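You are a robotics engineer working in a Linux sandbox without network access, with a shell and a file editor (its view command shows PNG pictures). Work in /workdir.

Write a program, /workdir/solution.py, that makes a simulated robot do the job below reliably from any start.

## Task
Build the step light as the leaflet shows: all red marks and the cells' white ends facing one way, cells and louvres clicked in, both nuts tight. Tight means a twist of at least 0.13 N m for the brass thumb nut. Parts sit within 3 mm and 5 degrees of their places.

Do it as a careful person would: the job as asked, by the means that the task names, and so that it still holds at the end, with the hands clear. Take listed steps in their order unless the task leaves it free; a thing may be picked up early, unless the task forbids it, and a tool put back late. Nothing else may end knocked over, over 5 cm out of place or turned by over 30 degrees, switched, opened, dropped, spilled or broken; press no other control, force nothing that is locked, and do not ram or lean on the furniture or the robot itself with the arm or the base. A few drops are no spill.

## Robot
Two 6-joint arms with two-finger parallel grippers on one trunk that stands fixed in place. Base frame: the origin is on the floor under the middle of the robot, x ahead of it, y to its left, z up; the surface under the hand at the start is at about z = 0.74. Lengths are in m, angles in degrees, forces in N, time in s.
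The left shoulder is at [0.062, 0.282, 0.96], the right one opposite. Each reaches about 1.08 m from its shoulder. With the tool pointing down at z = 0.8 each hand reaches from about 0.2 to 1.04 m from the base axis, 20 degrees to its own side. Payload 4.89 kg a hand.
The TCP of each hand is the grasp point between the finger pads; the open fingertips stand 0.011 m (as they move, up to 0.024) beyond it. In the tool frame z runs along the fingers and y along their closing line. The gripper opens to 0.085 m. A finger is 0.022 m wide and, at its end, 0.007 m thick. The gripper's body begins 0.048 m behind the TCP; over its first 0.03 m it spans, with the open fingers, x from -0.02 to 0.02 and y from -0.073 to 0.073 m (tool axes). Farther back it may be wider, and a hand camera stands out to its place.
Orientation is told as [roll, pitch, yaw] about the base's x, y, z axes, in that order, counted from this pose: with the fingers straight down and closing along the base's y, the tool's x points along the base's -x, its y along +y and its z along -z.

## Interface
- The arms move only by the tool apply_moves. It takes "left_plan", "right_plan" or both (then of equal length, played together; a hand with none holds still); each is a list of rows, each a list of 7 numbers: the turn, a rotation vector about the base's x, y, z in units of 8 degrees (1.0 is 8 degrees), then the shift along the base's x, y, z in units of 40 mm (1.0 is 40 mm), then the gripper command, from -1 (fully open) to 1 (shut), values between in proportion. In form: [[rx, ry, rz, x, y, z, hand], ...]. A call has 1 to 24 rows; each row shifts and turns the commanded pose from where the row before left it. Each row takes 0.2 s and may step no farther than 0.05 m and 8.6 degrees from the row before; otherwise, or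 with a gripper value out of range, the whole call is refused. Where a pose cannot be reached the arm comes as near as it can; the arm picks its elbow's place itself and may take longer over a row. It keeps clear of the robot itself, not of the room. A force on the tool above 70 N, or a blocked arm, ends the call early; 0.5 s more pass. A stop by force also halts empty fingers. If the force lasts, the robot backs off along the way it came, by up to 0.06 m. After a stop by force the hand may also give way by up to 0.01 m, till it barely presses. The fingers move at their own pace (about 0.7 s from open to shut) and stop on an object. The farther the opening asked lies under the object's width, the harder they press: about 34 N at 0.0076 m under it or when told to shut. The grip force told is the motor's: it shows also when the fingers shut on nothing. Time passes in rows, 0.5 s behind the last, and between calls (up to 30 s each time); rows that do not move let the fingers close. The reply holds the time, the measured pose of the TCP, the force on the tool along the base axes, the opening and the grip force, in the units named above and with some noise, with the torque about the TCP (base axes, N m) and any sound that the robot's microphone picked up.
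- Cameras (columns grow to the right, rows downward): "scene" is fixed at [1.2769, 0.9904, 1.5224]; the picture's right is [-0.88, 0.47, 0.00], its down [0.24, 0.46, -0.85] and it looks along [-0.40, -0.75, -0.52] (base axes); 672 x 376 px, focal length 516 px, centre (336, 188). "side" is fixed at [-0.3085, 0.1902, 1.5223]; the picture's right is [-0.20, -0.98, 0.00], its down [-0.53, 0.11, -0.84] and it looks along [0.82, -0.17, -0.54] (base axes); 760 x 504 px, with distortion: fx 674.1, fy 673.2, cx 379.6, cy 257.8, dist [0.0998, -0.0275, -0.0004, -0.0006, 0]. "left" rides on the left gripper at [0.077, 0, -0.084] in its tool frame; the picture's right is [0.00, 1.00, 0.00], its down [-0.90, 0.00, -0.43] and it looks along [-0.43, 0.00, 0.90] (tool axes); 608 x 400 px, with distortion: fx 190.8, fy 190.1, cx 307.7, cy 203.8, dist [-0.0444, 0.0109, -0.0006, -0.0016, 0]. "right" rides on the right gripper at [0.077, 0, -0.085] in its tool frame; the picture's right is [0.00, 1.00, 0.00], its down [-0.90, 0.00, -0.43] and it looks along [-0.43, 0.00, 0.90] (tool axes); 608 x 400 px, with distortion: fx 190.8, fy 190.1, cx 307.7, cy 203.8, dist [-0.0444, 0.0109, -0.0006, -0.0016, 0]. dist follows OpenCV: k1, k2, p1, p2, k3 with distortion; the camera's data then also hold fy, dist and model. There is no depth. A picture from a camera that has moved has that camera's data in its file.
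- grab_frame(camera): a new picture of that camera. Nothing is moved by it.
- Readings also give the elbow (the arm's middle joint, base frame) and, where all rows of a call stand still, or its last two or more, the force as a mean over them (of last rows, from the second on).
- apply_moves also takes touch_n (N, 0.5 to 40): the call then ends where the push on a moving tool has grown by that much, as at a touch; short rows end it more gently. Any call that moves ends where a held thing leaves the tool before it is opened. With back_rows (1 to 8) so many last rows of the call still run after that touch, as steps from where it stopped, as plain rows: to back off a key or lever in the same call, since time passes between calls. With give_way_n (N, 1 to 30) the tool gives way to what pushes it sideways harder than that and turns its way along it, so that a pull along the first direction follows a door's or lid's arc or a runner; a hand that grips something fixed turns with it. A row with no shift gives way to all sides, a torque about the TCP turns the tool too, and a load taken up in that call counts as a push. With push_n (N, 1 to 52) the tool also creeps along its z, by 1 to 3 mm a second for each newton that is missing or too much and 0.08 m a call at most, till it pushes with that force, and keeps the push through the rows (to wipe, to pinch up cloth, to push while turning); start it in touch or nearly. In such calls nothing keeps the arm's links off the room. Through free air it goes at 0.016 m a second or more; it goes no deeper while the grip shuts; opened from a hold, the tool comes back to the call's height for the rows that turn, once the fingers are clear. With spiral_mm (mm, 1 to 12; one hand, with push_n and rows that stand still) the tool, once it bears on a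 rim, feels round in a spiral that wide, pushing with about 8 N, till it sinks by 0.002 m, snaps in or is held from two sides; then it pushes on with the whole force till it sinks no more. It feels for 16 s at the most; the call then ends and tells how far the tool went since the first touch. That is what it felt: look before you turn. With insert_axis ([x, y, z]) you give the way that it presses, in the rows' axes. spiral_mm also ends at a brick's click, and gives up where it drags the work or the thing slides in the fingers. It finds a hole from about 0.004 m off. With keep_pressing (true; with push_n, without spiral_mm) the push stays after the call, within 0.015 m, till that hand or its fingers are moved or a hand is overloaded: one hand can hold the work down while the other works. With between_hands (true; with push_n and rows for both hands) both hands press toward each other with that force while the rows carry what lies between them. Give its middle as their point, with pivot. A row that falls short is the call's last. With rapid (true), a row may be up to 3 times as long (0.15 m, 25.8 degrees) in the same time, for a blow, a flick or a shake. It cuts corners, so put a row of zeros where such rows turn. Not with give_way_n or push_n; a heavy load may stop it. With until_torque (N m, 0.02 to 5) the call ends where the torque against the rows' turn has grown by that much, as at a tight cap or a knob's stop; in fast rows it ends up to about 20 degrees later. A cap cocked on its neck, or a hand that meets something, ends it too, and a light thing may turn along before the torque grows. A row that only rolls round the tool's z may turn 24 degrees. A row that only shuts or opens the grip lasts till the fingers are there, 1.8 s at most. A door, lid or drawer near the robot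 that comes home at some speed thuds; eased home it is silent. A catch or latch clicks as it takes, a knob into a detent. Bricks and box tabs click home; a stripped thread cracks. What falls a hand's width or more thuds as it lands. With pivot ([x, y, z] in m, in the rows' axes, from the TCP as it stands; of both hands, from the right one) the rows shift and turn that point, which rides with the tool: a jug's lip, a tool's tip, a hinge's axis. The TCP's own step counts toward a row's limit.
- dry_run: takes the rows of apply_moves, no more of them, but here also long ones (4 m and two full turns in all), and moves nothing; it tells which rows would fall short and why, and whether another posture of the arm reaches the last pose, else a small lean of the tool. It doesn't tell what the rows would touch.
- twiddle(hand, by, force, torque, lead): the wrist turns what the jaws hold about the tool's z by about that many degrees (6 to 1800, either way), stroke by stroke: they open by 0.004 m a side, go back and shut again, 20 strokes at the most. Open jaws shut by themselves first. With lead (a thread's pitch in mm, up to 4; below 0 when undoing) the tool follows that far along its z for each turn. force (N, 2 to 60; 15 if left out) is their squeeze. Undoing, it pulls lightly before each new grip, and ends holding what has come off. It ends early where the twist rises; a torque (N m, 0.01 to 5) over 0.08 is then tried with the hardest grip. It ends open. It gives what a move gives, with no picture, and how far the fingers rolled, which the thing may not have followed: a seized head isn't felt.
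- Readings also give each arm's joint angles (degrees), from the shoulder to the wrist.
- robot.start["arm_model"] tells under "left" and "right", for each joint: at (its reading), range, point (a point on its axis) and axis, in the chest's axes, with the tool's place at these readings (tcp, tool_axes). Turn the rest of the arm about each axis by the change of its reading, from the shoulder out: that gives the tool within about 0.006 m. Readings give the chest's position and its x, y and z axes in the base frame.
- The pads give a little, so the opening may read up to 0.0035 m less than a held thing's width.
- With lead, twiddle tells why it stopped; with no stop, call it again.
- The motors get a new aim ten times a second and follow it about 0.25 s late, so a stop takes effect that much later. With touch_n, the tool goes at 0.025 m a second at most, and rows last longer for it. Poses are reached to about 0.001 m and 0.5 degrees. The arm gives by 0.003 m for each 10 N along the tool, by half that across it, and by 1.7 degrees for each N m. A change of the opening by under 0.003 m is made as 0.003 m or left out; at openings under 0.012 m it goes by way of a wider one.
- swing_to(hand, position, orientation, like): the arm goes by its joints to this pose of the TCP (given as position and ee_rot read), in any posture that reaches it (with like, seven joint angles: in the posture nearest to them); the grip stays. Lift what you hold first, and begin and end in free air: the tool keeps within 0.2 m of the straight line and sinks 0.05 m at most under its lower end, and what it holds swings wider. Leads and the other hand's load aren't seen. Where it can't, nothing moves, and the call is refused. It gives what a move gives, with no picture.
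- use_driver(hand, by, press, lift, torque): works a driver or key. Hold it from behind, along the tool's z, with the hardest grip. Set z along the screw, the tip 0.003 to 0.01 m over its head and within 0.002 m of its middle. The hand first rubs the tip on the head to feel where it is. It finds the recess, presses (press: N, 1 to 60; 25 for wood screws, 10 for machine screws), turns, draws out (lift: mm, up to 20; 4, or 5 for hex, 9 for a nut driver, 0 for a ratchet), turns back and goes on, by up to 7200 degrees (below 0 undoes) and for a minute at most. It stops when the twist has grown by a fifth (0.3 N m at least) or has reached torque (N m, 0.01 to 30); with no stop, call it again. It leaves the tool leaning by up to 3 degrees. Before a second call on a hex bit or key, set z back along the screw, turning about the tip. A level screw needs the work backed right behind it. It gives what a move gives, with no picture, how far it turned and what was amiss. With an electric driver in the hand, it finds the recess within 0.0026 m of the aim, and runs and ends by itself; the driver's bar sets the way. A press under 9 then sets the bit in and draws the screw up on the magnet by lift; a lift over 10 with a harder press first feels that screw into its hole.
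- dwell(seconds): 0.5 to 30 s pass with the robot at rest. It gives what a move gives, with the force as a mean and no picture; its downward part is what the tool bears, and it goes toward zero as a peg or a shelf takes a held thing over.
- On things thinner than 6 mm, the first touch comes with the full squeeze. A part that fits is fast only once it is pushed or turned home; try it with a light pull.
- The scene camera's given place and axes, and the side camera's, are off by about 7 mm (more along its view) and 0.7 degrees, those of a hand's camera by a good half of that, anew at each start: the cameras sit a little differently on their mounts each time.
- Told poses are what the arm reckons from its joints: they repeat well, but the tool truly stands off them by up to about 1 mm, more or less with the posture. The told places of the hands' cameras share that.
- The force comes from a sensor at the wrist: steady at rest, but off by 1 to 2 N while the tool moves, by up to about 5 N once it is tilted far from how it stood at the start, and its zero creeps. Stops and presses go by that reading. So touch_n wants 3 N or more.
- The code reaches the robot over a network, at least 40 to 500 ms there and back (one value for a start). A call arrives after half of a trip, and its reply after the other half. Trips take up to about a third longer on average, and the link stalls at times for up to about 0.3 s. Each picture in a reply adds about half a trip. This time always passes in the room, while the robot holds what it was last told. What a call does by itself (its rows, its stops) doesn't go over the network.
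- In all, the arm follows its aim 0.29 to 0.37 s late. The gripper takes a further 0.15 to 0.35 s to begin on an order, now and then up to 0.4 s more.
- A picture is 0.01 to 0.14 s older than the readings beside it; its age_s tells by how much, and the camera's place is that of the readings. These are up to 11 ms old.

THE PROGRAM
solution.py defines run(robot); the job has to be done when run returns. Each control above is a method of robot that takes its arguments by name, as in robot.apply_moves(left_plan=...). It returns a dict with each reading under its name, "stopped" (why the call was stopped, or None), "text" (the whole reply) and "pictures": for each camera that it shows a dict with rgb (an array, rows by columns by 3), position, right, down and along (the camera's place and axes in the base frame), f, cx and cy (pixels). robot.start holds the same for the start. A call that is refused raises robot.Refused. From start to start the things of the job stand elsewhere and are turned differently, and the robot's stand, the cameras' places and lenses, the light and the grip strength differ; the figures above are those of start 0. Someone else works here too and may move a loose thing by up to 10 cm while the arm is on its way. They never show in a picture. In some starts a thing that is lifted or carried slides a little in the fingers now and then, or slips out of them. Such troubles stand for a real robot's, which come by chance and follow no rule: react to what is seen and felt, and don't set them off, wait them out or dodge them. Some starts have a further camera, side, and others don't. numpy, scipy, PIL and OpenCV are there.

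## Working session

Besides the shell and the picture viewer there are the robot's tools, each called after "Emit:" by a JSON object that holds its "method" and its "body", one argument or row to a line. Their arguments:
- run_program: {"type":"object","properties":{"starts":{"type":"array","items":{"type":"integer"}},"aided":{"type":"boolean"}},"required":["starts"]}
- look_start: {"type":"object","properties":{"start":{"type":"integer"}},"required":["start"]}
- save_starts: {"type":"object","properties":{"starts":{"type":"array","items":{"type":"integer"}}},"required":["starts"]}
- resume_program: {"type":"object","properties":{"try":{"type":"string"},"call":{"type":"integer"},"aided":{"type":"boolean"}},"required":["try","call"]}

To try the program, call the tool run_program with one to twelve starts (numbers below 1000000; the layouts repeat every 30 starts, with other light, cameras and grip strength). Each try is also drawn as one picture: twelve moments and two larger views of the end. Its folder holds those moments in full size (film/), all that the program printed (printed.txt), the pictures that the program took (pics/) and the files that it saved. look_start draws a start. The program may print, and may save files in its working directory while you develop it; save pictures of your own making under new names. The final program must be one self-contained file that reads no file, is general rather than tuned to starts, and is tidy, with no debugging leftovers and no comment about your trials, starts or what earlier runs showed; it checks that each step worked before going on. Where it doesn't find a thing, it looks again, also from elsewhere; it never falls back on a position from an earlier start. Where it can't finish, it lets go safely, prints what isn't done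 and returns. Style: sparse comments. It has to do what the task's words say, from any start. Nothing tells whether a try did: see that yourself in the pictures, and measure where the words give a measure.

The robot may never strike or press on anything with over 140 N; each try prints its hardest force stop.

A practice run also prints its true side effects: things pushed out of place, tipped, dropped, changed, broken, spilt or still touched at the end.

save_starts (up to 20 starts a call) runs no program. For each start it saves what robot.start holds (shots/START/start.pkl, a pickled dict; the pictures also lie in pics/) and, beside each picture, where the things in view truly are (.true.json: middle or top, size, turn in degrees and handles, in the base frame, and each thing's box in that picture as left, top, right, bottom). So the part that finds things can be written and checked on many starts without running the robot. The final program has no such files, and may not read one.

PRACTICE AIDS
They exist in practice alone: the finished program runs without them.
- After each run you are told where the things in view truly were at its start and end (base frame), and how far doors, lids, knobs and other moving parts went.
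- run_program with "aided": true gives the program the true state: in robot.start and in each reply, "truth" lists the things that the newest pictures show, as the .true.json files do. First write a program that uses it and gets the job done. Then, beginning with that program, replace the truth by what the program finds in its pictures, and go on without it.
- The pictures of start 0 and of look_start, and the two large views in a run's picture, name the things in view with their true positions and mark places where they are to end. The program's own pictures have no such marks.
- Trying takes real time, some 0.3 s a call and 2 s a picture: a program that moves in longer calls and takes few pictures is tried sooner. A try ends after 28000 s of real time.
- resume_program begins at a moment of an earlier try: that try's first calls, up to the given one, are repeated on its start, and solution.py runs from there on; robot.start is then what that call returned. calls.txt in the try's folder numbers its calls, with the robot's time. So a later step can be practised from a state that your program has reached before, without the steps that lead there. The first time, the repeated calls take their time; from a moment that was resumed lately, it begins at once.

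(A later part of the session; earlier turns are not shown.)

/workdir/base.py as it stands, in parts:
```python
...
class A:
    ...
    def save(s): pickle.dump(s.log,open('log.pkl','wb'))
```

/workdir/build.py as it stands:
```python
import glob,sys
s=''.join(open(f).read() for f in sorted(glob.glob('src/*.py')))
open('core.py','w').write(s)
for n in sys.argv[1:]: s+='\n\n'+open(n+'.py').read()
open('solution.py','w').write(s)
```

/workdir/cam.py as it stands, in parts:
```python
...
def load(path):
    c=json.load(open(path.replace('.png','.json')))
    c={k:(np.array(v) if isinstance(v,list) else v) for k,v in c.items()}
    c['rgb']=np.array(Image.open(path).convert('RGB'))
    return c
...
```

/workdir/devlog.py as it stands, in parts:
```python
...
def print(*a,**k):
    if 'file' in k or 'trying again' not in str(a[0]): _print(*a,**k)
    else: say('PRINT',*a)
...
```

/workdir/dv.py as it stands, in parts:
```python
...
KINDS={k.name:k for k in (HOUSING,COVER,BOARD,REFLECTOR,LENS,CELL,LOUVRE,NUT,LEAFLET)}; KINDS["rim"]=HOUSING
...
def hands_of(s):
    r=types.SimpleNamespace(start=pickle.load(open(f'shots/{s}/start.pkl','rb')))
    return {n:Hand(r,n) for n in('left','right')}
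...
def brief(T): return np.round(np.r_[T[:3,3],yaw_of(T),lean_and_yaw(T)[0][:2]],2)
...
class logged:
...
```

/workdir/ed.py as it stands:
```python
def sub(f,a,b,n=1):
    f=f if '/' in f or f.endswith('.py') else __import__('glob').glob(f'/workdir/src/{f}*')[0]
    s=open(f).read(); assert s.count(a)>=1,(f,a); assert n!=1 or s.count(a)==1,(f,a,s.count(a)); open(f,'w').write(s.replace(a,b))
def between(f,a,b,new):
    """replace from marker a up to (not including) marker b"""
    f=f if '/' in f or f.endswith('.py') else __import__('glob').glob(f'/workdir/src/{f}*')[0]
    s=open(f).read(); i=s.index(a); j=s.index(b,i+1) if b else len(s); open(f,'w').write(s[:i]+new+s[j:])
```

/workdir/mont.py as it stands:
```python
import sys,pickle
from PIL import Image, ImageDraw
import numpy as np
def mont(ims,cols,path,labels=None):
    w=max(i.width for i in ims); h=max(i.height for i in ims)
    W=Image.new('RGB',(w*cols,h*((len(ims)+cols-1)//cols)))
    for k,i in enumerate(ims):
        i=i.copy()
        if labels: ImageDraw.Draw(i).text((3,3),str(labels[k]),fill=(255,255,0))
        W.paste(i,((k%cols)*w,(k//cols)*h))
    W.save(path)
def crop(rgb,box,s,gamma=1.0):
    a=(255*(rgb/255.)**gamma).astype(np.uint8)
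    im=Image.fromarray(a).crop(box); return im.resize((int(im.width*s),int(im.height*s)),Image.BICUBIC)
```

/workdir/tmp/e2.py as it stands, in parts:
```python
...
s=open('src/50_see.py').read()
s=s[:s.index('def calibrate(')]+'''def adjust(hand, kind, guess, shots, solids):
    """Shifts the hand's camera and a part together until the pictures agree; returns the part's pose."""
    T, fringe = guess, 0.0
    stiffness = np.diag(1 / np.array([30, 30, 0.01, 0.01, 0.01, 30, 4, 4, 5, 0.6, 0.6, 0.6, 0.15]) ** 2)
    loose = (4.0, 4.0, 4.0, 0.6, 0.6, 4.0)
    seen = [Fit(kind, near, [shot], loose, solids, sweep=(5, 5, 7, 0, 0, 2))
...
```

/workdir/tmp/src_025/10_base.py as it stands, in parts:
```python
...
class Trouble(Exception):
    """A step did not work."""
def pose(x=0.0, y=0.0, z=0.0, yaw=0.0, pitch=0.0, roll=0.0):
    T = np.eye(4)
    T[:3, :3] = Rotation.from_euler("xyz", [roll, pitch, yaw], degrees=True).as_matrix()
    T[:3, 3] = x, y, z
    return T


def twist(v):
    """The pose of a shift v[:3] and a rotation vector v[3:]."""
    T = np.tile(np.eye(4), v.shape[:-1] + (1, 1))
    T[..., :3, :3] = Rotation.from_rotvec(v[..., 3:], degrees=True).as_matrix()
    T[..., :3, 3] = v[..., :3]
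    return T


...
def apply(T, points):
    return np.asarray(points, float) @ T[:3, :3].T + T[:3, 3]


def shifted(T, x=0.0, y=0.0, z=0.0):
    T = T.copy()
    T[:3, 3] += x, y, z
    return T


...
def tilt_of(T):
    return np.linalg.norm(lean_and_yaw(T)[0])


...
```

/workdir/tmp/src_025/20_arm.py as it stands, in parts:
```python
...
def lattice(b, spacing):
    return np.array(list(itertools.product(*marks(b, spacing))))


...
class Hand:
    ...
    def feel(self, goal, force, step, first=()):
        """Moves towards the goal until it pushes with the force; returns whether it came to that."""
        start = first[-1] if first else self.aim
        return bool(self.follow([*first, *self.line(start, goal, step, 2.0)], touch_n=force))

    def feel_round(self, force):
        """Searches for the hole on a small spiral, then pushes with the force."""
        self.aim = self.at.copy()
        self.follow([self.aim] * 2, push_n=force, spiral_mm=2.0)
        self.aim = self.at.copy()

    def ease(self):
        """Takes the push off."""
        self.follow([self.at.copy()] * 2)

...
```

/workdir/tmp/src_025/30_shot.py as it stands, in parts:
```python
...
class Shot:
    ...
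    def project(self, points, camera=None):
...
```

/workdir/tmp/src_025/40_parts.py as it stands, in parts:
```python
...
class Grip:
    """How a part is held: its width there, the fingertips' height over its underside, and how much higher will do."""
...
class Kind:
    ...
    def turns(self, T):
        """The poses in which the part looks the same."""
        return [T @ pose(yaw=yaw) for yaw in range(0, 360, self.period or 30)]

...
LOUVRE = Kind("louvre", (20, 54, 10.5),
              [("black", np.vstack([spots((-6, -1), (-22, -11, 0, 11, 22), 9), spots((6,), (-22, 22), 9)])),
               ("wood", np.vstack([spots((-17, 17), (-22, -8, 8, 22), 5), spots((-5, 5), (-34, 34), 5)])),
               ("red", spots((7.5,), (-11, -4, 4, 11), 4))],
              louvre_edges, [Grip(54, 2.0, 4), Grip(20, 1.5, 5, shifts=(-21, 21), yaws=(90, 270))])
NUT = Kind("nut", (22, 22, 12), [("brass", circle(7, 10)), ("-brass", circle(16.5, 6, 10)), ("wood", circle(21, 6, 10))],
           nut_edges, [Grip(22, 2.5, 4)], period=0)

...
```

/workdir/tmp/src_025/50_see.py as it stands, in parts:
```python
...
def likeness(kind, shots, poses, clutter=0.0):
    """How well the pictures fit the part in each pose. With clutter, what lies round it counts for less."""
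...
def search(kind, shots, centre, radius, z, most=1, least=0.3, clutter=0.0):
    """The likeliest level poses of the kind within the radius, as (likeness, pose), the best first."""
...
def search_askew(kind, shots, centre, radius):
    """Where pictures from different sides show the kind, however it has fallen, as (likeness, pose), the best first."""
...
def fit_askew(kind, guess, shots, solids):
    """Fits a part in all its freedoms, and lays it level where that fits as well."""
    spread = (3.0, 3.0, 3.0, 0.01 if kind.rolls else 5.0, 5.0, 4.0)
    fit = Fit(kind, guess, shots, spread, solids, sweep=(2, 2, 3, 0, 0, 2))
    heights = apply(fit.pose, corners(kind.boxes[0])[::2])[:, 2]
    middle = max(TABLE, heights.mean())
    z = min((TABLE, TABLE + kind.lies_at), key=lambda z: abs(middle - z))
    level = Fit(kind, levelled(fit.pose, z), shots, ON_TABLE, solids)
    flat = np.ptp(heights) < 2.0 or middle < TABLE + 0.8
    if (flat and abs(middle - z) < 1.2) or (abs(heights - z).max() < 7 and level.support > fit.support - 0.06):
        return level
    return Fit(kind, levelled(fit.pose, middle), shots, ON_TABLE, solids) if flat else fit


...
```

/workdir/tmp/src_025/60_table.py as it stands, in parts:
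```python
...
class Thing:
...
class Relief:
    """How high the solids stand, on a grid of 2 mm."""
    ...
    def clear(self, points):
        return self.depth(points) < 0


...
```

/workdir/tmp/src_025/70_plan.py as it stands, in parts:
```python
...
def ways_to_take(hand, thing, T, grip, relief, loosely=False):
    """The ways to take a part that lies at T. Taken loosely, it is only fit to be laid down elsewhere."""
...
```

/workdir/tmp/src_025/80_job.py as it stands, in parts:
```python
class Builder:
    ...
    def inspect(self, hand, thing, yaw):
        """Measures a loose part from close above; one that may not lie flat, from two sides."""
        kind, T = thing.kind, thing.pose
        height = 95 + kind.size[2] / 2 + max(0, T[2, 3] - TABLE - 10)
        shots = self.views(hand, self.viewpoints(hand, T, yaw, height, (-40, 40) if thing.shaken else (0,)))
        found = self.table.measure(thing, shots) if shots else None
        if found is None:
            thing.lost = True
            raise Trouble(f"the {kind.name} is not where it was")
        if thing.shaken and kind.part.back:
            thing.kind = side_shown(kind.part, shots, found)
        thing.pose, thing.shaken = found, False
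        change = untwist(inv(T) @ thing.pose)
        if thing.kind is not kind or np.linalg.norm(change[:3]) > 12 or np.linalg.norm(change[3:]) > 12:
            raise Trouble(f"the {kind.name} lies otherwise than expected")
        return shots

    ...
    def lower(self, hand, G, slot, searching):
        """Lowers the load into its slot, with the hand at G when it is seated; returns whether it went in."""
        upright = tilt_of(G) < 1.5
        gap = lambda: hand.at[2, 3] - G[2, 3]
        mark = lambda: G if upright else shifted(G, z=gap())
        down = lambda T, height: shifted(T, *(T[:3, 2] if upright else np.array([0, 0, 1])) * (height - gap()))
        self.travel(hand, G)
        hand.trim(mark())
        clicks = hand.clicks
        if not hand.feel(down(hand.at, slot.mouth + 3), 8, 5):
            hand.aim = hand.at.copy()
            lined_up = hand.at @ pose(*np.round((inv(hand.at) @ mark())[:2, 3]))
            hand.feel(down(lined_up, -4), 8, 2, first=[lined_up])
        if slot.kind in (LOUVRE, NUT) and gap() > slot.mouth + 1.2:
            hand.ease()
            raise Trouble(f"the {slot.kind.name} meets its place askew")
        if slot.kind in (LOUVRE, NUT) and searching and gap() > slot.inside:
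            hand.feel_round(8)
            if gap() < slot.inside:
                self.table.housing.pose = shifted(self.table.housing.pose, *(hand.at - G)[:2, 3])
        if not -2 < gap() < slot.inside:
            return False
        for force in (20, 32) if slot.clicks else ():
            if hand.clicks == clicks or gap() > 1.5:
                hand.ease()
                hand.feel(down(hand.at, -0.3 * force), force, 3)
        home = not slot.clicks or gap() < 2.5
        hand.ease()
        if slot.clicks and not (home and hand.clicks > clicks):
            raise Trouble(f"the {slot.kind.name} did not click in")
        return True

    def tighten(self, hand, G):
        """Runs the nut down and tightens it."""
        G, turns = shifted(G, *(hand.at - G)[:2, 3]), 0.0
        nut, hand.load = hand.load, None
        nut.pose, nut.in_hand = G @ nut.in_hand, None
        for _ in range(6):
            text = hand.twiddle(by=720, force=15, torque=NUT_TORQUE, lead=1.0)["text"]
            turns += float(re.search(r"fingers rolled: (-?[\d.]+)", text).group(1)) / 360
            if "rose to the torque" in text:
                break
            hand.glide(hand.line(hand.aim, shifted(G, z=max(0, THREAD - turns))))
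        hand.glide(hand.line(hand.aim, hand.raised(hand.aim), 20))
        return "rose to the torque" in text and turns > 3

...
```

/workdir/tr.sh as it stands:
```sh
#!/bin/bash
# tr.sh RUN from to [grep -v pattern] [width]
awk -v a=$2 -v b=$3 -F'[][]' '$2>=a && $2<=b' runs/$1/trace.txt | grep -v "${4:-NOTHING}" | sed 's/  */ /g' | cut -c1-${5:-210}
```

```bash
cd /workdir && cat > tmp/vc.py <<'EOF'
import sys; sys.path.insert(0,'/workdir')
from dv import *
from PIL import Image,ImageDraw
# vc.py RUN half id:x,y,z ...
S=logged(sys.argv[1]); h=int(sys.argv[2]); ims=[]
for a in sys.argv[3:]:
    i,p=a.split(':'); s=S[int(i)]; u,v=s.project(np.array([list(map(float,p.split(',')))]))[0]
    im=Image.fromarray((255*(s.raw/255.)**0.8).astype(np.uint8)).crop((int(u)-h,int(v)-h,int(u)+h,int(v)+h)).resize((320,320),Image.LANCZOS); ImageDraw.Draw(im).text((3,3),i,fill='yellow'); ims.append(im)
n=min(4,len(ims)); o=Image.new('RGB',(320*n,320*((len(ims)+n-1)//n)))
for k,im in enumerate(ims): o.paste(im,(320*(k%n),320*(k//n)))
o.save('tmp/a.png')
EOF
python3 tmp/vc.py 026_start117 36 90:795,72,746 92:747,176,750 93:747,176,750 103:775,125,750 106:775,125,750 108:775,125,750 113:762,115,746 115:762,115,746
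```

```text
(no output)
```

View /workdir/tmp/a.png

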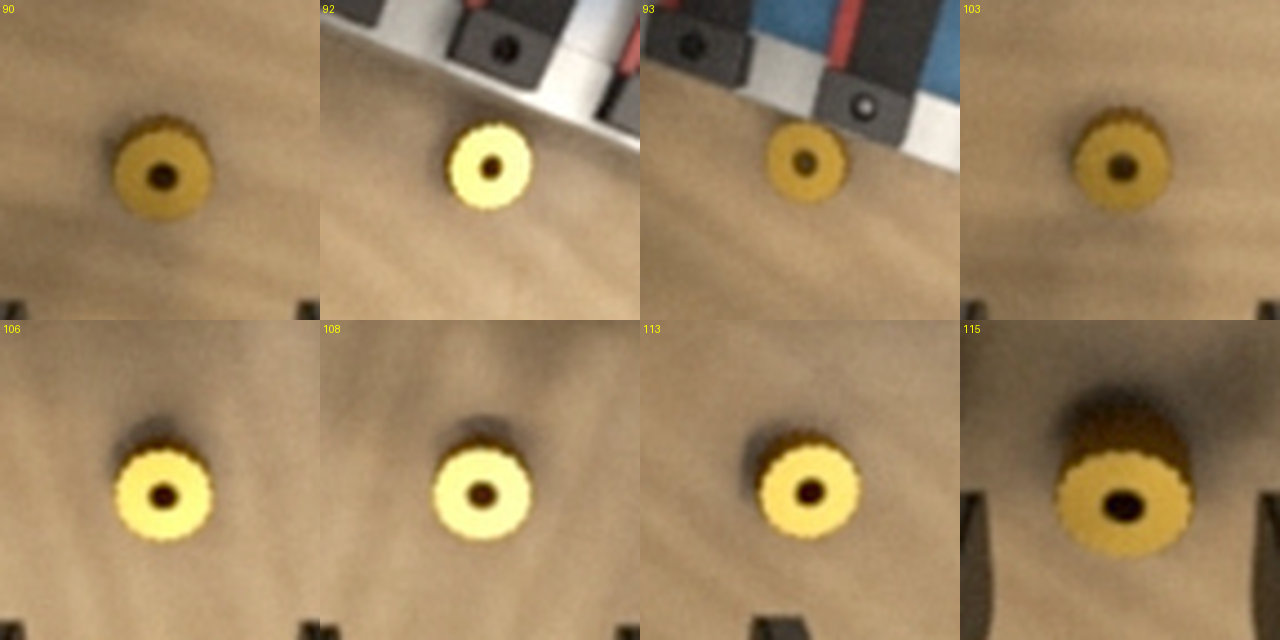

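```bash
cd /workdir && cat dv.py | head -60; grep -l "found nut" runs/*/trace.txt | while read f; do echo -n "$f: "; grep -E "found nut" $f | sed 's/  */ /g' | cut -c1-48 | tr '\n' ';'; echo; done | cut -c1-330
```

```text
import json,glob,pickle,types,numpy as np,cv2
import core
from core import *
from PIL import Image, ImageDraw
from mont import mont,crop
KIND={'housing':'housing','board':'board','reflector':'reflector','lens':'lens','cover':'cover','cell':'cell','nut':'nut','louvre':'louvre','leaflet':'leaflet'}
def truth(s):
    T={}
    for f in sorted(glob.glob(f'shots/{s%30}/pics/*.true.json')):
        for t in json.load(open(f))['things']:
            k=KIND.get(t['name'].split()[-1],t['name'])
            T[(k,tuple(t['centre']))]=(k,pose(t['centre'][0]*1e3,t['centre'][1]*1e3,t['foot_top_z'][0]*1e3,t['yaw']))
    return list(T.values())
def shot(l,hands):
    h=hands.setdefault(l['hand'],types.SimpleNamespace(name=l['hand'],mount=l['mount'],lens_fix=np.eye(4),load=None))
    h.at=camera_pose(l['pic'])@inv(l['mount']); h.opening=l['opening']; h.load=l.get('load')
    s=Shot(l['pic'],h); s.raw=l['pic']['rgb']; return s
def survey_shots(s):
    H={}; return [shot(l,H) for l in pickle.load(open(f'runs/007_start{s}/log.pkl','rb'))]
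KINDS={k.name:k for k in (HOUSING,COVER,BOARD,REFLECTOR,LENS,CELL,LOUVRE,NUT,LEAFLET)}; KINDS["rim"]=HOUSING
KINDS.update({k.name+'*%d'%i:a for k in list(KINDS.values()) for i,a in enumerate(k.aspects) if i}); KINDS.update({k.name+'*9':k.back for k in (BOARD,)})
def overlay(S,items,bx=None,sc=3,gamma=0.7,pad=25):
    pts=[]
    for kind,T in items:
        if kind.edges:
            r=kind.edges(apply(inv(T),S.camera[:3,3])); P=apply(T,r[:,:3]); P=P[S.sees(P)]
        else: P=apply(T,np.vstack([p for m,p in kind.looks]))
        pts.append(S.project(P))
    pts=np.vstack(pts) if pts else np.zeros((0,2))
    if bx is None: bx=(*np.maximum(pts.min(0)-pad,0).astype(int),*np.minimum(pts.max(0)+pad,[608,400]).astype(int))
    im=crop(S.raw,tuple(int(v) for v in bx),sc,gamma); d=ImageDraw.Draw(im)
    for u,v in (pts+0.5-bx[:2])*sc: d.ellipse([u-.7,v-.7,u+.7,v+.7],fill=(0,255,255))
    return im
def hands_of(s):
    r=types.SimpleNamespace(start=pickle.load(open(f'shots/{s}/start.pkl','rb')))
    return {n:Hand(r,n) for n in('left','right')}
def close_ups():
    H=hands_of(0); S=[]
    for l in pickle.load(open('runs/004_start0/log.pkl','rb')):
        H[l['hand']].note(l['read']); s=Shot(l['pic'],H[l['hand']]); s.raw=l['pic']['rgb']; S.append(s)
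    return S
def brief(T): return np.round(np.r_[T[:3,3],yaw_of(T),lean_and_yaw(T)[0][:2]],2)
np.set_printoptions(suppress=True,linewidth=200,precision=2)
class logged:
    def __init__(s,run):
        s.L=pickle.load(open((glob.glob(f'runs/{run}/log.pkl')+glob.glob(f'runs/*{run}*/log.pkl'))[0],'rb')); s.C={}
    def __len__(s): return len(s.L)
    def __getitem__(s,i):
        if isinstance(i,slice): return [s[k] for k in range(len(s.L))[i]]
        if i not in s.C:
            if len(s.C)>24: s.C.pop(next(iter(s.C)))
            l=s.L[i]; pic=dict(l['pic']); pic['rgb']=cv2.imdecode(pic['rgb'],1)
            load=l['load'] and types.SimpleNamespace(kind=KINDS[l['load'][0]],in_hand=l['load'][1])
            h=types.SimpleNamespace(name=l['hand'],mount=l['mount'],lens_fix=l['fix'],load=load,opening=l['opening'],at=l['at'])
            x=s.C[i]=Shot(pic,h); x.raw=pic['rgb']; x.info=l; x.load=load; x.index=i
        return s.C[i]
def resid(kind,T,shots,key,solids=(),width=2.0):
    """mean outward offset in mm, grouped by key(point,outward)"""
    out={}
    for s in shots:
runs/018_start79/trace.txt: [359] found nut[640.46 137.7 740. -1.54 -0. 0. ];[403] found nut[ 737.27 -169.57 740. -0.31 -0. -;
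runs/018_start82/trace.txt: [494] found nut[739.87 58.89 741.38 8.24 -4.78 -;
runs/019_start3/trace.txt: [252] found nut*1[ 584.69 -124.2 740. 1.29 -0. 0;[271] found nut[ 587.86 -123.92 740. -9.32 -0. -;
runs/022_start86/trace.txt: [433] found nut[ 771.65 -173.02 740. -179.11 -0.;
runs/025_start109/trace.txt: [373] found nut[811.26 -66.07 740. 29.44 -0. -0.;
runs/025_start110/trace.txt: [357] found nut[ 841.16 -288.08 740. -3.96 -0. -;[396] found nut[ 764.85 -284.17 740. -3.9 -0. 0.;
runs/026_start116/trace.txt: [316] found nut[ 599.74 -113.66 740. 141.07 0. 0;
runs/026_start117/trace.txt: [389] found nut[ 747.08 176.48 743.22 -111.62 -6;[393] found nut[ 747.67 176.09 743.25 -109.33 -8;[397] found nut[ 748.06 176.11 742.75 -107.74 -9;[401] found nut*1[746.81 176.96 740. -29.14 0. 0;[455] found nut[761.6 114.82 741.54 22.9 -5.4 -1;
```

```bash
cd /workdir && cat > tmp/asp.py <<'EOF'
import sys,re; sys.path.insert(0,'/workdir')
from dv import *
part=KINDS[sys.argv[1]]
for f in sorted(glob.glob('runs/0[12]*/trace.txt')):
    if f<'runs/018': continue
    L=open(f).read().split('\n'); ids=None
    for l in L:
        m=re.search(r'askew \[(\d+), (\d+)\]',l)
        if m: ids=[int(m.group(1)),int(m.group(2))]
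        m=re.search(r'\[(\d+)\]\s+found (%s\S*?)\[(.*)\]'%part.name,l)
        if m and ids:
            try: S=logged(f.split('/')[1])
            except Exception: continue
            v=np.array(m.group(3).split(),float); shots=[S[i] for i in ids]; out=[]
            for k,kind in enumerate(part.aspects):
                fits=[fit_askew(kind,U,shots,()) for _,U in search_askew(kind,shots,v[:2],14)]
                r=max([(likeness(kind,shots,x.pose,.5)*x.support,likeness(kind,shots,x.pose,.5),x.support,x.pose[2,3]-740,tilt_of(x.pose)) for x in fits],default=(0,)*5)
                out.append('%.2f=%.2f*%.2f z%.1f t%.0f'%r)
            print(f.split('/')[1],m.group(1),m.group(2),' | '.join(out))
EOF
python3 tmp/asp.py nut; python3 tmp/asp.py louvre
```

```text
018_start79 359 nut 1.00=1.00*1.00 z0.0 t0 | 0.34=0.93*0.36 z-0.0 t0
018_start79 403 nut 0.98=1.00*0.98 z0.0 t0 | 0.47=0.96*0.49 z-0.0 t0
018_start82 494 nut 0.97=1.00*0.97 z0.0 t0 | 0.69=1.00*0.69 z-0.0 t0
019_start3 252 nut*1 0.41=0.90*0.45 z4.6 t10 | 0.89=1.00*0.89 z0.0 t0
019_start3 271 nut 0.91=1.00*0.91 z0.0 t0 | 0.62=0.96*0.64 z-0.0 t0
022_start86 433 nut 1.00=1.00*1.00 z-0.0 t0 | 0.55=0.96*0.57 z-0.0 t0
025_start109 373 nut 0.90=1.00*0.90 z0.0 t0 | 0.55=1.00*0.55 z-0.0 t0
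025_start110 357 nut 0.97=1.00*0.97 z0.0 t0 | 0.39=0.97*0.40 z-0.0 t0
025_start110 396 nut 0.94=1.00*0.94 z0.0 t0 | 0.43=0.96*0.45 z-0.0 t0
026_start116 316 nut 0.90=1.00*0.90 z-0.0 t0 | 0.55=0.96*0.58 z0.0 t0
026_start117 389 nut 0.35=0.45*0.78 z3.3 t8 | 0.23=0.51*0.45 z-0.0 t0
026_start117 393 nut 0.37=0.61*0.61 z3.7 t13 | 0.34=0.70*0.49 z-0.0 t0
026_start117 397 nut 0.33=0.49*0.68 z3.0 t12 | 0.34=0.60*0.57 z-0.0 t0
026_start117 401 nut*1 0.38=0.58*0.66 z4.1 t13 | 0.39=0.67*0.58 z0.0 t0
026_start117 455 nut 0.87=1.00*0.87 z1.6 t6 | 0.56=0.96*0.59 z0.0 t0
018_start77 318 louvre 0.83=0.91*0.91 z-0.0 t0 | 0.49=0.67*0.73 z6.5 t15 | 0.44=0.88*0.51 z-0.0 t0
018_start77 452 louvre 0.62=0.66*0.94 z47.3 t0 | 0.46=0.49*0.94 z47.4 t0 | 0.50=0.70*0.71 z38.2 t0
018_start77 486 louvre 0.61=0.64*0.95 z48.1 t0 | 0.44=0.47*0.94 z48.0 t0 | 0.52=0.68*0.76 z42.0 t3
018_start77 588 louvre 0.64=0.67*0.95 z47.5 t0 | 0.46=0.49*0.94 z47.6 t0 | 0.46=0.59*0.78 z41.1 t16
018_start77 622 louvre 0.60=0.62*0.96 z48.1 t0 | 0.32=0.49*0.66 z48.4 t4 | 0.30=0.60*0.51 z39.1 t0
018_start77 656 louvre 0.59=0.64*0.93 z47.9 t0 | 0.43=0.47*0.92 z47.9 t0 | 0.43=0.58*0.75 z39.2 t8
018_start77 792 louvre 0.60=0.65*0.93 z48.1 t0 | 0.46=0.49*0.93 z48.1 t0 | 0.40=0.58*0.69 z40.3 t4
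018_start77 826 louvre 0.61=0.66*0.92 z47.9 t5 | 0.46=0.50*0.93 z48.1 t0 | 0.39=0.57*0.69 z41.7 t22
018_start77 860 louvre 0.57=0.62*0.91 z48.5 t0 | 0.43=0.47*0.91 z48.5 t0 | 0.39=0.56*0.70 z40.3 t0
018_start78 310 louvre 0.99=1.00*0.99 z0.0 t0 | 0.74=0.75*0.99 z0.0 t0 | 0.60=0.83*0.72 z-0.0 t0
018_start78 321 louvre 1.00=1.00*1.00 z0.0 t0 | 0.75=0.75*1.00 z0.0 t0 | 0.50=0.78*0.64 z-0.0 t0
018_start78 389 louvre 0.93=1.00*0.93 z0.0 t0 | 0.75=0.75*1.00 z0.0 t0 | 0.49=0.84*0.58 z-0.0 t0
018_start80 301 louvre 0.98=1.00*0.98 z-0.0 t0 | 0.73=0.75*0.97 z-0.0 t0 | 0.53=0.81*0.65 z-0.0 t0
018_start80 362 louvre 0.62=0.65*0.95 z47.6 t0 | 0.47=0.50*0.94 z47.7 t0 | 0.27=0.68*0.41 z42.9 t0
018_start82 426 louvre 0.97=1.00*0.97 z2.8 t7 | 0.72=0.75*0.96 z2.9 t7 | 0.46=0.77*0.61 z-0.0 t0
018_start83 346 louvre 0.99=1.00*0.99 z0.0 t0 | 0.25=0.47*0.54 z42.4 t19 | 0.22=0.42*0.52 z29.6 t8
018_start83 390 louvre 0.53=0.61*0.86 z46.1 t0 | 0.39=0.46*0.85 z46.3 t0 | 0.29=0.56*0.52 z36.7 t5
018_start83 450 louvre 0.57=0.69*0.83 z48.7 t0 | 0.50=0.52*0.97 z48.4 t0 | 0.43=0.71*0.61 z46.9 t14
018_start83 479 louvre 0.53=0.67*0.80 z48.2 t0 | 0.44=0.47*0.94 z48.1 t0 | 0.41=0.58*0.71 z39.0 t0
018_start83 507 louvre 0.54=0.66*0.82 z48.6 t0 | 0.45=0.48*0.95 z48.7 t0 | 0.45=0.69*0.65 z40.2 t0
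018_start83 529 louvre 0.52=0.65*0.81 z48.4 t0 | 0.47=0.50*0.95 z48.4 t0 | 0.43=0.59*0.73 z39.8 t7
018_start83 561 louvre 0.62=0.64*0.97 z48.6 t0 | 0.47=0.48*0.97 z48.7 t0 | 0.43=0.70*0.62 z39.6 t0
018_start83 583 louvre 0.64=0.66*0.97 z48.0 t0 | 0.47=0.49*0.94 z47.9 t0 | 0.45=0.58*0.78 z39.8 t9
018_start83 605 louvre 0.57=0.62*0.92 z49.0 t0 | 0.43=0.47*0.92 z48.8 t0 | 0.47=0.69*0.69 z43.9 t8
018_start83 627 louvre 0.58=0.62*0.93 z47.9 t0 | 0.43=0.46*0.93 z47.9 t0 | 0.46=0.69*0.67 z42.0 t8
018_start83 649 louvre 0.63=0.66*0.95 z48.3 t0 | 0.46=0.48*0.95 z48.2 t0 | 0.36=0.58*0.62 z40.2 t0
018_start83 744 louvre 0.68=0.69*1.00 z48.5 t0 | 0.47=0.47*1.00 z48.6 t0 | 0.46=0.61*0.75 z38.4 t6
018_start83 773 louvre 0.64=0.64*0.99 z49.1 t0 | 0.48=0.48*0.98 z49.2 t0 | 0.44=0.69*0.64 z44.1 t13
019_start10 73 louvre 0.86=0.90*0.95 z0.0 t0 | 0.82=0.86*0.95 z0.0 t0 | 0.49=0.74*0.66 z0.0 t0
019_start10 77 louvre 0.99=1.00*0.99 z-0.0 t0 | 0.73=0.74*0.98 z-0.0 t0 | 0.68=0.94*0.72 z-0.0 t0
019_start10 81 louvre 1.00=1.00*1.00 z-0.0 t0 | 0.75=0.75*0.99 z-0.0 t0 | 0.66=0.93*0.71 z-0.0 t0
019_start10 85 louvre 0.97=1.00*0.97 z-0.0 t0 | 0.73=0.75*0.97 z-0.0 t0 | 0.54=0.91*0.59 z-0.0 t0
019_start10 89 louvre 0.96=1.00*0.96 z-0.0 t0 | 0.71=0.74*0.96 z-0.0 t0 | 0.53=0.90*0.59 z-0.0 t0
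019_start10 93 louvre 0.96=1.00*0.96 z-0.0 t0 | 0.72=0.75*0.96 z-0.0 t0 | 0.63=0.93*0.68 z-0.0 t0
019_start10 97 louvre 0.98=0.99*0.99 z-0.0 t0 | 0.73=0.73*0.99 z-0.0 t0 | 0.53=0.90*0.59 z-0.0 t0
019_start10 101 louvre 0.97=1.00*0.97 z-0.0 t0 | 0.72=0.75*0.96 z-0.0 t0 | 0.58=0.94*0.61 z-0.0 t0
019_start10 105 louvre 0.99=1.00*0.99 z0.0 t0 | 0.74=0.75*0.98 z0.0 t0 | 0.51=0.89*0.58 z0.0 t0
019_start10 109 louvre 0.98=1.00*0.98 z-0.0 t0 | 0.73=0.75*0.98 z-0.0 t0 | 0.53=0.86*0.61 z-0.0 t0
019_start10 113 louvre 0.98=1.00*0.98 z-0.0 t0 | 0.73=0.75*0.97 z-0.0 t0 | 0.64=0.94*0.68 z-0.0 t0
019_start10 117 louvre 0.96=1.00*0.96 z0.0 t0 | 0.72=0.75*0.96 z0.0 t0 | 0.59=0.90*0.66 z-0.0 t0
019_start10 121 louvre 0.98=1.00*0.98 z-0.0 t0 | 0.73=0.75*0.98 z-0.0 t0 | 0.55=0.90*0.61 z-0.0 t0
019_start10 125 louvre 0.96=1.00*0.96 z-0.0 t0 | 0.72=0.75*0.96 z-0.0 t0 | 0.55=0.90*0.61 z-0.0 t0
019_start3 71 louvre 0.99=1.00*0.99 z-0.0 t0 | 0.75=0.75*0.99 z-0.0 t0 | 0.59=0.83*0.71 z-0.0 t0
019_start3 75 louvre 0.99=1.00*0.99 z0.0 t0 | 0.74=0.75*0.98 z0.0 t0 | 0.61=0.85*0.71 z-0.0 t0
019_start3 79 louvre 0.99=0.99*0.99 z0.0 t0 | 0.73=0.74*0.98 z0.0 t0 | 0.61=0.80*0.77 z-0.0 t0
019_start3 83 louvre 1.00=1.00*1.00 z0.0 t0 | 0.75=0.75*0.99 z0.0 t0 | 0.62=0.87*0.70 z-0.0 t0
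019_start3 87 louvre 1.00=1.00*1.00 z0.0 t0 | 0.74=0.74*0.99 z-0.0 t0 | 0.59=0.86*0.68 z-0.0 t0
019_start3 91 louvre 0.96=1.00*0.96 z0.0 t0 | 0.71=0.74*0.96 z0.0 t0 | 0.58=0.90*0.64 z-0.0 t0
019_start3 95 louvre 0.99=1.00*0.99 z-0.0 t0 | 0.73=0.74*0.98 z-0.0 t0 | 0.62=0.92*0.68 z-0.0 t0
019_start3 99 louvre 1.00=1.00*1.00 z-0.0 t0 | 0.75=0.75*0.99 z-0.0 t0 | 0.58=0.86*0.67 z-0.0 t0
019_start3 103 louvre 0.99=1.00*0.99 z0.0 t0 | 0.74=0.75*0.99 z0.0 t0 | 0.40=0.75*0.53 z0.0 t0
019_start3 107 louvre 1.00=1.00*1.00 z0.0 t0 | 0.75=0.75*1.00 z0.0 t0 | 0.61=0.86*0.72 z-0.0 t0
019_start3 111 louvre 0.98=0.99*0.99 z-0.0 t0 | 0.73=0.74*0.98 z-0.0 t0 | 0.62=0.87*0.72 z-0.0 t0
019_start3 115 louvre 0.98=1.00*0.99 z0.0 t0 | 0.74=0.75*0.98 z0.0 t0 | 0.41=0.92*0.45 z0.0 t0
019_start3 119 louvre 0.99=1.00*0.99 z-0.0 t0 | 0.74=0.75*0.99 z-0.0 t0 | 0.57=0.85*0.67 z-0.0 t0
019_start3 123 louvre 0.98=1.00*0.98 z0.0 t0 | 0.73=0.74*0.98 z0.0 t0 | 0.57=0.85*0.68 z-0.0 t0
020_start10 73 louvre*2 0.00=0.00*0.00 z0.0 t0 | 0.27=0.52*0.51 z5.9 t4 | 0.84=0.86*0.97 z0.0 t0
020_start10 92 louvre*1 0.00=0.00*0.87 z-0.0 t0 | 0.96=1.00*0.96 z-0.0 t0 | 0.47=0.80*0.59 z-0.0 t0
020_start10 111 louvre*2 0.12=0.30*0.41 z13.1 t25 | 0.24=0.47*0.53 z9.1 t4 | 0.86=0.87*0.98 z0.0 t0
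020_start10 130 louvre 0.90=1.00*0.90 z-0.0 t0 | 0.73=0.75*0.98 z-0.0 t0 | 0.51=0.80*0.64 z-0.0 t0
020_start17 62 louvre*2 0.00=0.00*0.00 z0.0 t0 | 0.15=0.32*0.46 z6.4 t26 | 0.79=0.79*1.00 z-0.0 t0
020_start17 85 louvre*1 0.00=0.00*0.00 z0.0 t0 | 0.98=1.00*0.98 z-0.0 t0 | 0.59=0.94*0.63 z-0.0 t0
020_start3 71 louvre*2 0.03=0.07*0.47 z8.4 t5 | 0.26=0.55*0.48 z5.7 t17 | 0.85=0.85*1.00 z0.0 t0
020_start3 90 louvre*1 0.04=0.05*0.81 z-0.0 t0 | 0.99=1.00*0.99 z-0.0 t0 | 0.64=0.90*0.71 z-0.0 t0
020_start3 109 louvre*2 0.19=0.36*0.51 z10.1 t26 | 0.29=0.59*0.49 z0.0 t0 | 0.92=0.92*1.00 z0.0 t0
020_start3 128 louvre 0.99=1.00*0.99 z0.0 t0 | 0.75=0.75*0.99 z0.0 t0 | 0.47=0.89*0.52 z-0.0 t0
020_start3 140 louvre 0.96=1.00*0.96 z-0.0 t0 | 0.71=0.75*0.95 z-0.0 t0 | 0.44=0.85*0.52 z-0.0 t0
022_start87 275 louvre 0.99=1.00*0.99 z0.0 t0 | 0.73=0.74*0.99 z0.0 t0 | 0.51=0.82*0.63 z0.0 t0
022_start89 269 louvre 0.90=1.00*0.90 z-0.0 t0 | 0.72=0.75*0.97 z-0.0 t0 | 0.49=0.80*0.61 z-0.0 t0
022_start91 275 louvre 0.82=1.00*0.82 z0.0 t0 | 0.66=0.75*0.88 z0.0 t0 | 0.52=0.86*0.61 z3.4 t23
022_start94 293 louvre 0.91=1.00*0.91 z0.0 t0 | 0.66=0.73*0.90 z0.0 t0 | 0.34=0.70*0.49 z0.0 t0
022_start95 287 louvre 0.95=1.00*0.95 z0.0 t0 | 0.71=0.75*0.95 z0.0 t0 | 0.53=0.83*0.64 z-0.0 t0
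025_start108 257 louvre 0.95=0.99*0.96 z0.0 t0 | 0.70=0.74*0.95 z0.0 t0 | 0.55=0.90*0.61 z-0.0 t0
025_start108 291 louvre 1.00=1.00*1.00 z0.0 t0 | 0.75=0.75*0.99 z0.0 t0 | 0.43=0.86*0.50 z-0.0 t0
025_start110 278 louvre 0.94=0.97*0.97 z0.0 t0 | 0.71=0.73*0.96 z0.0 t0 | 0.53=0.82*0.65 z0.0 t0
025_start111 212 louvre 0.99=1.00*0.99 z0.0 t0 | 0.73=0.74*0.99 z0.0 t0 | 0.48=0.69*0.69 z0.0 t0
026_start120 288 louvre 0.96=1.00*0.96 z-0.0 t0 | 0.71=0.75*0.95 z-0.0 t0 | 0.56=0.83*0.67 z-0.0 t0
026_start120 300 louvre 0.97=1.00*0.97 z0.0 t0 | 0.72=0.75*0.96 z0.0 t0 | 0.58=0.86*0.67 z3.5 t23
026_start120 340 louvre 0.93=1.00*0.93 z0.0 t0 | 0.70=0.75*0.93 z0.0 t0 | 0.42=0.77*0.54 z0.0 t0
```

```bash
cd /workdir && cat > tmp/t117.py <<'EOF'
import sys,re,time; sys.path.insert(0,'/workdir')
from dv import *
S=logged('026_start117'); F=pickle.load(open('runs/026_start117/fits.pkl','rb'))
solids=F[151]['solids']
for ids in ([92,93],[94,95],[96,97],[98,99]):
    shots=[S[i] for i in ids]; out=[]
    for kind in NUT.aspects:
        fits=[fit_askew(kind,U,shots,solids) for _,U in search_askew(kind,shots,(747,176),14)]
        x=max(fits,key=lambda x:likeness(kind,shots,x.pose,.5)*x.support)
        out.append('%.2f*%.2f %s'%(likeness(kind,shots,x.pose,.5),x.support,brief(x.pose)))
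    print(*out,sep=' | ')
H=hands_of(27); R=Relief(solids,2.5)
for T in (pose(747,176,740,3),pose(747,176,740,17),pose(744,177.5,740,8),twist(np.r_[747,176.4,743.2,-6.8,-4.4,0])@pose(yaw=-111.6)):
    t0=time.time(); th=Thing(NUT,T)
    print([[len(w) and round(min(x.cost for x in w)) for w in [ways_to_take(h,th,T,g,R,True)]] for g in NUT.grips for h in H.values()],round(time.time()-t0,1))
EOF
python3 tmp/t117.py
```

```text
0.45*0.78 [747.03 176.48 743.31   8.44  -6.42  -4.47] | 0.52*0.44 [747.44 177.41 740.    17.99  -0.     0.  ]
0.61*0.66 [747.84 176.04 743.58  11.59  -9.17  -8.33] | 0.70*0.61 [746.36 177.08 740.   147.94   0.     0.  ]
0.49*0.78 [747.94 176.25 742.64  11.03  -8.56  -8.  ] | 0.60*0.57 [746.82 177.38 740.   149.71   0.     0.  ]
0.57*0.71 [748.08 175.94 743.52   6.43  -9.49  -8.33] | 0.68*0.57 [746.55 176.86 740.   156.16   0.     0.  ]
[[0], [0]] 0.2
[[0], [0]] 0.2
[[0], [0]] 0.2
[[0], [0]] 0.4
```

```bash
cd /workdir && cat > tmp/e2.py <<'EOF'
from ed import *
sub('40','range(0, 360, self.period or 30)','range(0, 360, self.period or 15)')
sub('40','nut_edges, [Grip(22, 2.5, 4)], period=0)','nut_edges, [Grip(22, 2.5, 4, yaws=(0,)), Grip(22, 2.5, 4, shifts=(-6, 6), yaws=(0,))], period=0)')
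sub('80','''            raise Trouble(f"the {kind.name} lies otherwise than expected")''','''            thing.lost = kind is not kind.part and not kind.long
            raise Trouble(f"the {kind.name} lies otherwise than expected")''')
between('80','''        if slot.kind in (LOUVRE, NUT) and gap() > slot.mouth + 1.2:''','''    def tighten''','''        if slot.kind in (LOUVRE, NUT) and gap() > slot.mouth + 1.2:
            hand.ease()
            raise Trouble(f"the {slot.kind.name} meets its place askew")
        if slot.kind in (LOUVRE, NUT) and searching and gap() > slot.inside and not clicked():
            hand.feel_round(8)
            if gap() < slot.inside:
                self.table.housing.pose = shifted(self.table.housing.pose, *(hand.at - G)[:2, 3])
        if not (clicked() or -2 < gap() < slot.inside):
            return False
        for force in (20, 32) if slot.clicks else ():
            hand.ease()
            hand.feel(down(hand.at, min(0, gap()) - 0.3 * force), force, 3)
            if clicked():
                break
        hand.ease()
        if slot.clicks and not clicked():
            raise Trouble(f"the {slot.kind.name} did not click in")
        return True

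''')
sub('80','''        clicks = hand.clicks
        if not hand.feel(down''','''        clicks = hand.clicks
        clicked = lambda: slot.clicks and hand.clicks > clicks
        if not hand.feel(down''')
EOF
PYTHONPATH=. python3 tmp/e2.py && python3 build.py devlog xf && python3 tmp/t117.py | tail -4; ./tr.sh 026_start120 156 200 'apply\|trimmed' 170 | head -70
```

```text
[[0], [0], [12], [0]] 0.7
[[0], [0], [7], [0]] 0.7
[[0], [0], [21], [0]] 0.6
[[0], [0], [23], [0]] 1.0
[157] frame left # 44
[157] fit 48 lens [44] [ 966.61 234.17 750. -115.89 0. -0. ] d [-0.7 -0.73 0. 0. 0. -0.04] sup 0.99 n 152 err [0.06 0.04 0.04]
[157] fit 49 lens [43, 44] [ 966.71 234.06 750. -115.95 0. -0. ] d [ 0.06 0.14 0. 0. -0. -0.06] sup 0.88 n 298 err [0.05 0.04 0.03]
[160] TROUBLE in fill the lens has slipped out of the fingers
[160] PRINT the lens has slipped out of the fingers; trying again
[161] FILL lens@0 
[161] FIND_AGAIN lens[ 942.94 225.64 740. -125.6 0. 0. ] 
[163] frame left # 45
[165] frame left # 46
[165] askew [45, 46] 0.96 [957.19 232.36 753.57 73.65 0.13 0.8 ]
[165] CHECK_NEIGHBOURS lens[ 960.44 232.96 750. -105.16 0. 0. ] 
[165] found lens[ 960.44 232.96 750. -105.16 0. 0. ]
[165] SLIDE lens[ 960.44 232.96 750. -105.16 0. 0. ] 
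[167] frame left # 47
[169] frame left # 48
[169] fit 60 lens [47, 48] [ 960.14 233.81 751.05 -105.28 1.31 5.43] d [-1.05 5.13 -3.17 -6.2 -0.09 -0.25] sup 0.95 n 286 err [0.16 0.17 0.13]
[169] fit 61 lens [47, 48] [ 960.55 232.86 750. -105.19 -0. 0. ] d [ 0.81 0.65 0. -0. -0. 0.09] sup 0.88 n 286 err [0.11 0.05 0.05]
[169] fit 62 lens [47, 48] [ 960.23 233.79 750.87 -105.27 1.36 5.57] d [-0.74 -0.43 0.87 -5.73 -0.15 -0.1 ] sup 0.95 n 286 err [0.16 0.17 0.13]
[169] fit 63 lens [47, 48] [ 960.55 232.86 750. -105.19 -0. 0. ] d [ 0.81 0.56 0. -0. -0. 0.08] sup 0.88 n 286 err [0.11 0.05 0.05]
[169] slide -> False
[169] RELAY lens[ 960.14 233.81 751.05 -105.28 1.31 5.43] 
[169] relay -> False
[169] SLIDE lens[ 960.14 233.81 751.05 -105.28 1.31 5.43] 
[169] slide -> False
[169] TROUBLE in fill the lens cannot be brought within reach
[169] PRINT the lens cannot be brought within reach; trying again
[169] FILL lens@0 
[169] FIND_AGAIN lens[ 960.14 233.81 751.05 -105.28 1.31 5.43] 
[171] frame left # 49
[173] frame left # 50
[173] askew [49, 50] 0.95 [957.43 230.96 751.8 74.38 1.01 0.43]
[173] CHECK_NEIGHBOURS lens[ 960.42 233.1 750. -105.14 0. 0. ] 
[173] found lens[ 960.42 233.1 750. -105.14 0. 0. ]
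[173] SLIDE lens[ 960.42 233.1 750. -105.14 0. 0. ] 
[175] frame left # 51
[177] frame left # 52
[177] fit 80 lens [51, 52] [ 959.96 233.68 750.99 -105.21 1.41 5.46] d [-0.31 5.52 -2.78 -6.49 0.43 0.05] sup 0.93 n 286 err [0.17 0.16 0.13]
[177] fit 81 lens [51, 52] [ 960.38 232.86 750. -105.17 0. 0. ] d [ 0.69 0.62 0. -0. 0. 0.05] sup 0.88 n 286 err [0.11 0.04 0.05]
[177] fit 82 lens [51, 52] [ 960.06 233.65 750.79 -105.21 1.45 5.56] d [-0.44 -0.5 0.79 -5.74 -0.06 -0.07] sup 0.94 n 286 err [0.17 0.17 0.13]
[177] fit 83 lens [51, 52] [ 960.38 232.86 750. -105.17 0. 0. ] d [ 0.68 0.52 0. -0. 0. 0.04] sup 0.88 n 286 err [0.11 0.04 0.05]
[184] frame left # 53
[184] fit 84 lens [53] [ 924.81 241.9 750. -105.21 0. 0. ] d [ 1.01 1.69 0. -0. 0. -0.04] sup 0.91 n 152 err [0.15 0.05 0.06]
[184] slide -> True
[184] PICK lens[ 924.81 241.9 750. -105.21 0. 0. ] left cost 2.2 hold [ 0. 0. 20.33 180. 0. 0. ] 
[186] frame left # 54
[186] fit 85 lens [54] [ 924.19 243.32 750. -105.3 0. -0. ] d [ 0.98 0.17 0. -0. 0. 0.05] sup 1.00 n 148 err [0.1 0.05 0.05]
[189] frame left # 55
[189] fit 86 lens [55] [ 924.14 243.39 750. -105.27 0. -0. ] d [-0.06 -0.07 0. 0. -0. 0.02] sup 1.00 n 121 err [0.07 0.04 0.04]
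[189] fit 87 lens [54, 55] [ 924.17 243.37 750. -105.29 0. -0. ] d [ 0.01 0.03 0. -0. 0. -0.02] sup 1.00 n 269 err [0.06 0.03 0.03]
[193] frame left # 56
[195] frame left # 57
[195] fit 88 lens [56] [693.98 142.36 815.16 140.64 0.04 -0.17] d [ 0.24 -0.15 0.05 0.02 -0.16 -0.21] sup 1.00 n 84 err [0.07 0.05 0.05]
[195] fit 89 lens [57] [591.65 15.56 815.64 141.12 -0.08 0.11] d [ 0.19 -0.16 0.14 0.02 0.11 -0.22] sup 1.00 n 84 err [0.07 0.05 0.05]
[195] fit 90 reflector [56, 57] [642.61 78.75 767.31 141.24 -0. 0. ] d [-0.15 0.03 0. 0. -0. -0. ] sup 0.96 n 183 err [0.11 0.05 0.06]
[195] doubt 0.16
[195] LOWER left [642.19 79.22 797.66 -38.64 -0.16 -0.24] lens@0 {'searching': False}
```

```bash
cd /workdir && cat > tmp/e3.py <<'EOF'
from ed import *
sub('50','''    if (flat and abs(middle - z) < 1.2) or (abs(heights - z).max() < 7 and level.support > fit.support - 0.06):''',
'''    propped = not Relief(solids, 0).clear(apply(level.pose, lattice(kind.boxes[0], 8) + [0, 0, 0.7]))
    as_good = level.support > fit.support - (0.06 if propped else 0.18)
    if (flat and abs(middle - z) < 1.2) or (abs(heights - z).max() < 7 and as_good):''')
EOF
PYTHONPATH=. python3 tmp/e3.py && python3 build.py devlog xf && python3 tmp/t117.py | head -4; python3 tmp/asp.py nut | tail -5; python3 tmp/asp.py louvre | grep -E "018_start82|020_|02[56]"; grep -h -E "found (board|refl|lens|cover|cell)" runs/0{18,19,2}*/trace.txt | sed 's/  */ /g' | awk '{print}' | grep -v -E " -?0\. -?0\. ?\]" | head -20
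```

```text
0.45*0.78 [747.03 176.48 743.31   8.44  -6.42  -4.47] | 0.52*0.44 [747.44 177.41 740.    17.99  -0.     0.  ]
0.61*0.66 [747.84 176.04 743.58  11.59  -9.17  -8.33] | 0.70*0.61 [746.36 177.08 740.   147.94   0.     0.  ]
0.49*0.78 [747.94 176.25 742.64  11.03  -8.56  -8.  ] | 0.60*0.57 [746.82 177.38 740.   149.71   0.     0.  ]
0.59*0.58 [747.36 176.81 740.     6.43  -0.    -0.  ] | 0.68*0.57 [746.55 176.86 740.   156.16   0.     0.  ]
026_start117 389 nut 0.28=0.46*0.61 z0.0 t0 | 0.23=0.51*0.45 z-0.0 t0
026_start117 393 nut 0.37=0.61*0.61 z3.7 t13 | 0.34=0.70*0.49 z-0.0 t0
026_start117 397 nut 0.27=0.51*0.53 z0.0 t0 | 0.34=0.60*0.57 z-0.0 t0
026_start117 401 nut*1 0.38=0.58*0.66 z4.1 t13 | 0.39=0.67*0.58 z0.0 t0
026_start117 455 nut 0.80=1.00*0.80 z0.0 t0 | 0.56=0.96*0.59 z0.0 t0
018_start82 426 louvre 0.97=1.00*0.97 z2.8 t7 | 0.72=0.75*0.96 z2.9 t7 | 0.46=0.77*0.61 z-0.0 t0
020_start10 73 louvre*2 0.00=0.00*0.00 z0.0 t0 | 0.27=0.52*0.51 z5.9 t4 | 0.84=0.86*0.97 z0.0 t0
020_start10 92 louvre*1 0.00=0.00*0.87 z-0.0 t0 | 0.96=1.00*0.96 z-0.0 t0 | 0.47=0.80*0.59 z-0.0 t0
020_start10 111 louvre*2 0.12=0.30*0.41 z13.1 t25 | 0.24=0.47*0.53 z9.1 t4 | 0.86=0.87*0.98 z0.0 t0
020_start10 130 louvre 0.90=1.00*0.90 z-0.0 t0 | 0.73=0.75*0.98 z-0.0 t0 | 0.51=0.80*0.64 z-0.0 t0
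020_start17 62 louvre*2 0.00=0.00*0.00 z0.0 t0 | 0.15=0.32*0.46 z6.4 t26 | 0.79=0.79*1.00 z-0.0 t0
020_start17 85 louvre*1 0.00=0.00*0.00 z0.0 t0 | 0.98=1.00*0.98 z-0.0 t0 | 0.59=0.94*0.63 z-0.0 t0
020_start3 71 louvre*2 0.03=0.07*0.47 z8.4 t5 | 0.26=0.55*0.48 z5.7 t17 | 0.85=0.85*1.00 z0.0 t0
020_start3 90 louvre*1 0.04=0.05*0.81 z-0.0 t0 | 0.99=1.00*0.99 z-0.0 t0 | 0.64=0.90*0.71 z-0.0 t0
020_start3 109 louvre*2 0.19=0.36*0.51 z10.1 t26 | 0.29=0.59*0.49 z0.0 t0 | 0.92=0.92*1.00 z0.0 t0
020_start3 128 louvre 0.99=1.00*0.99 z0.0 t0 | 0.75=0.75*0.99 z0.0 t0 | 0.47=0.89*0.52 z-0.0 t0
020_start3 140 louvre 0.96=1.00*0.96 z-0.0 t0 | 0.71=0.75*0.95 z-0.0 t0 | 0.44=0.85*0.52 z-0.0 t0
025_start108 257 louvre 0.95=0.99*0.96 z0.0 t0 | 0.70=0.74*0.95 z0.0 t0 | 0.55=0.90*0.61 z-0.0 t0
025_start108 291 louvre 1.00=1.00*1.00 z0.0 t0 | 0.75=0.75*0.99 z0.0 t0 | 0.43=0.86*0.50 z-0.0 t0
025_start110 278 louvre 0.94=0.97*0.97 z0.0 t0 | 0.71=0.73*0.96 z0.0 t0 | 0.53=0.82*0.65 z0.0 t0
025_start111 212 louvre 0.99=1.00*0.99 z0.0 t0 | 0.73=0.74*0.99 z0.0 t0 | 0.48=0.69*0.69 z0.0 t0
026_start120 288 louvre 0.96=1.00*0.96 z-0.0 t0 | 0.71=0.75*0.95 z-0.0 t0 | 0.56=0.83*0.67 z-0.0 t0
026_start120 300 louvre 0.97=1.00*0.97 z0.0 t0 | 0.72=0.75*0.96 z0.0 t0 | 0.58=0.86*0.67 z3.5 t23
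026_start120 340 louvre 0.93=1.00*0.93 z0.0 t0 | 0.70=0.75*0.93 z0.0 t0 | 0.42=0.77*0.54 z0.0 t0
[183] found lens[733.02 182.58 741.19 11.48 5.09 0.94]
[77] found cell[730.19 -83. 740.94 -68.23 -4.19 -1.79]
[149] found board[875.33 134.34 745.98 56.48 -8.01 -13.22]
[165] found board[876.48 134.16 746.96 55.47 -9.29 -13.65]
[181] found board[878.59 132.79 747.23 55.19 -10.58 -15.44]
[231] found reflector[902.95 159.02 746.36 68.33 -7.27 -17.87]
[247] found reflector[903.56 158.44 746.42 68.77 -6.45 -16.9 ]
[134] found board[649.53 98.87 747.17 128.95 -4.01 -0.87]
[216] found lens[1013.26 251.69 750.67 73.25 0.49 3.36]
[220] found lens[1013.12 251.5 750.76 73.24 0.24 2.59]
[224] found lens[1013.2 251.72 750.79 73.19 0.18 2.81]
[228] found lens[1013.21 251.73 750.97 73.33 0.79 3.79]
[232] found lens[1012.98 251.69 750.95 73.29 0.42 2.79]
[236] found lens[1012.94 251.63 751.12 73.32 0.59 3.04]
[240] found lens[1013.03 251.67 750.92 73.23 0.23 2.59]
[244] found lens[1013.25 251.67 750.42 73.27 0.54 3.46]
[248] found lens[1013.06 251.67 750.97 73.24 0.4 3.07]
[252] found lens[1013.1 251.86 750.93 73.24 0.47 3.26]
[177] found reflector[808.73 204.49 752.73 148.42 -5.47 -5.3 ]
[94] found cell[ 644.04 -46.48 746.05 -142.49 -8.95 11.18]
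```

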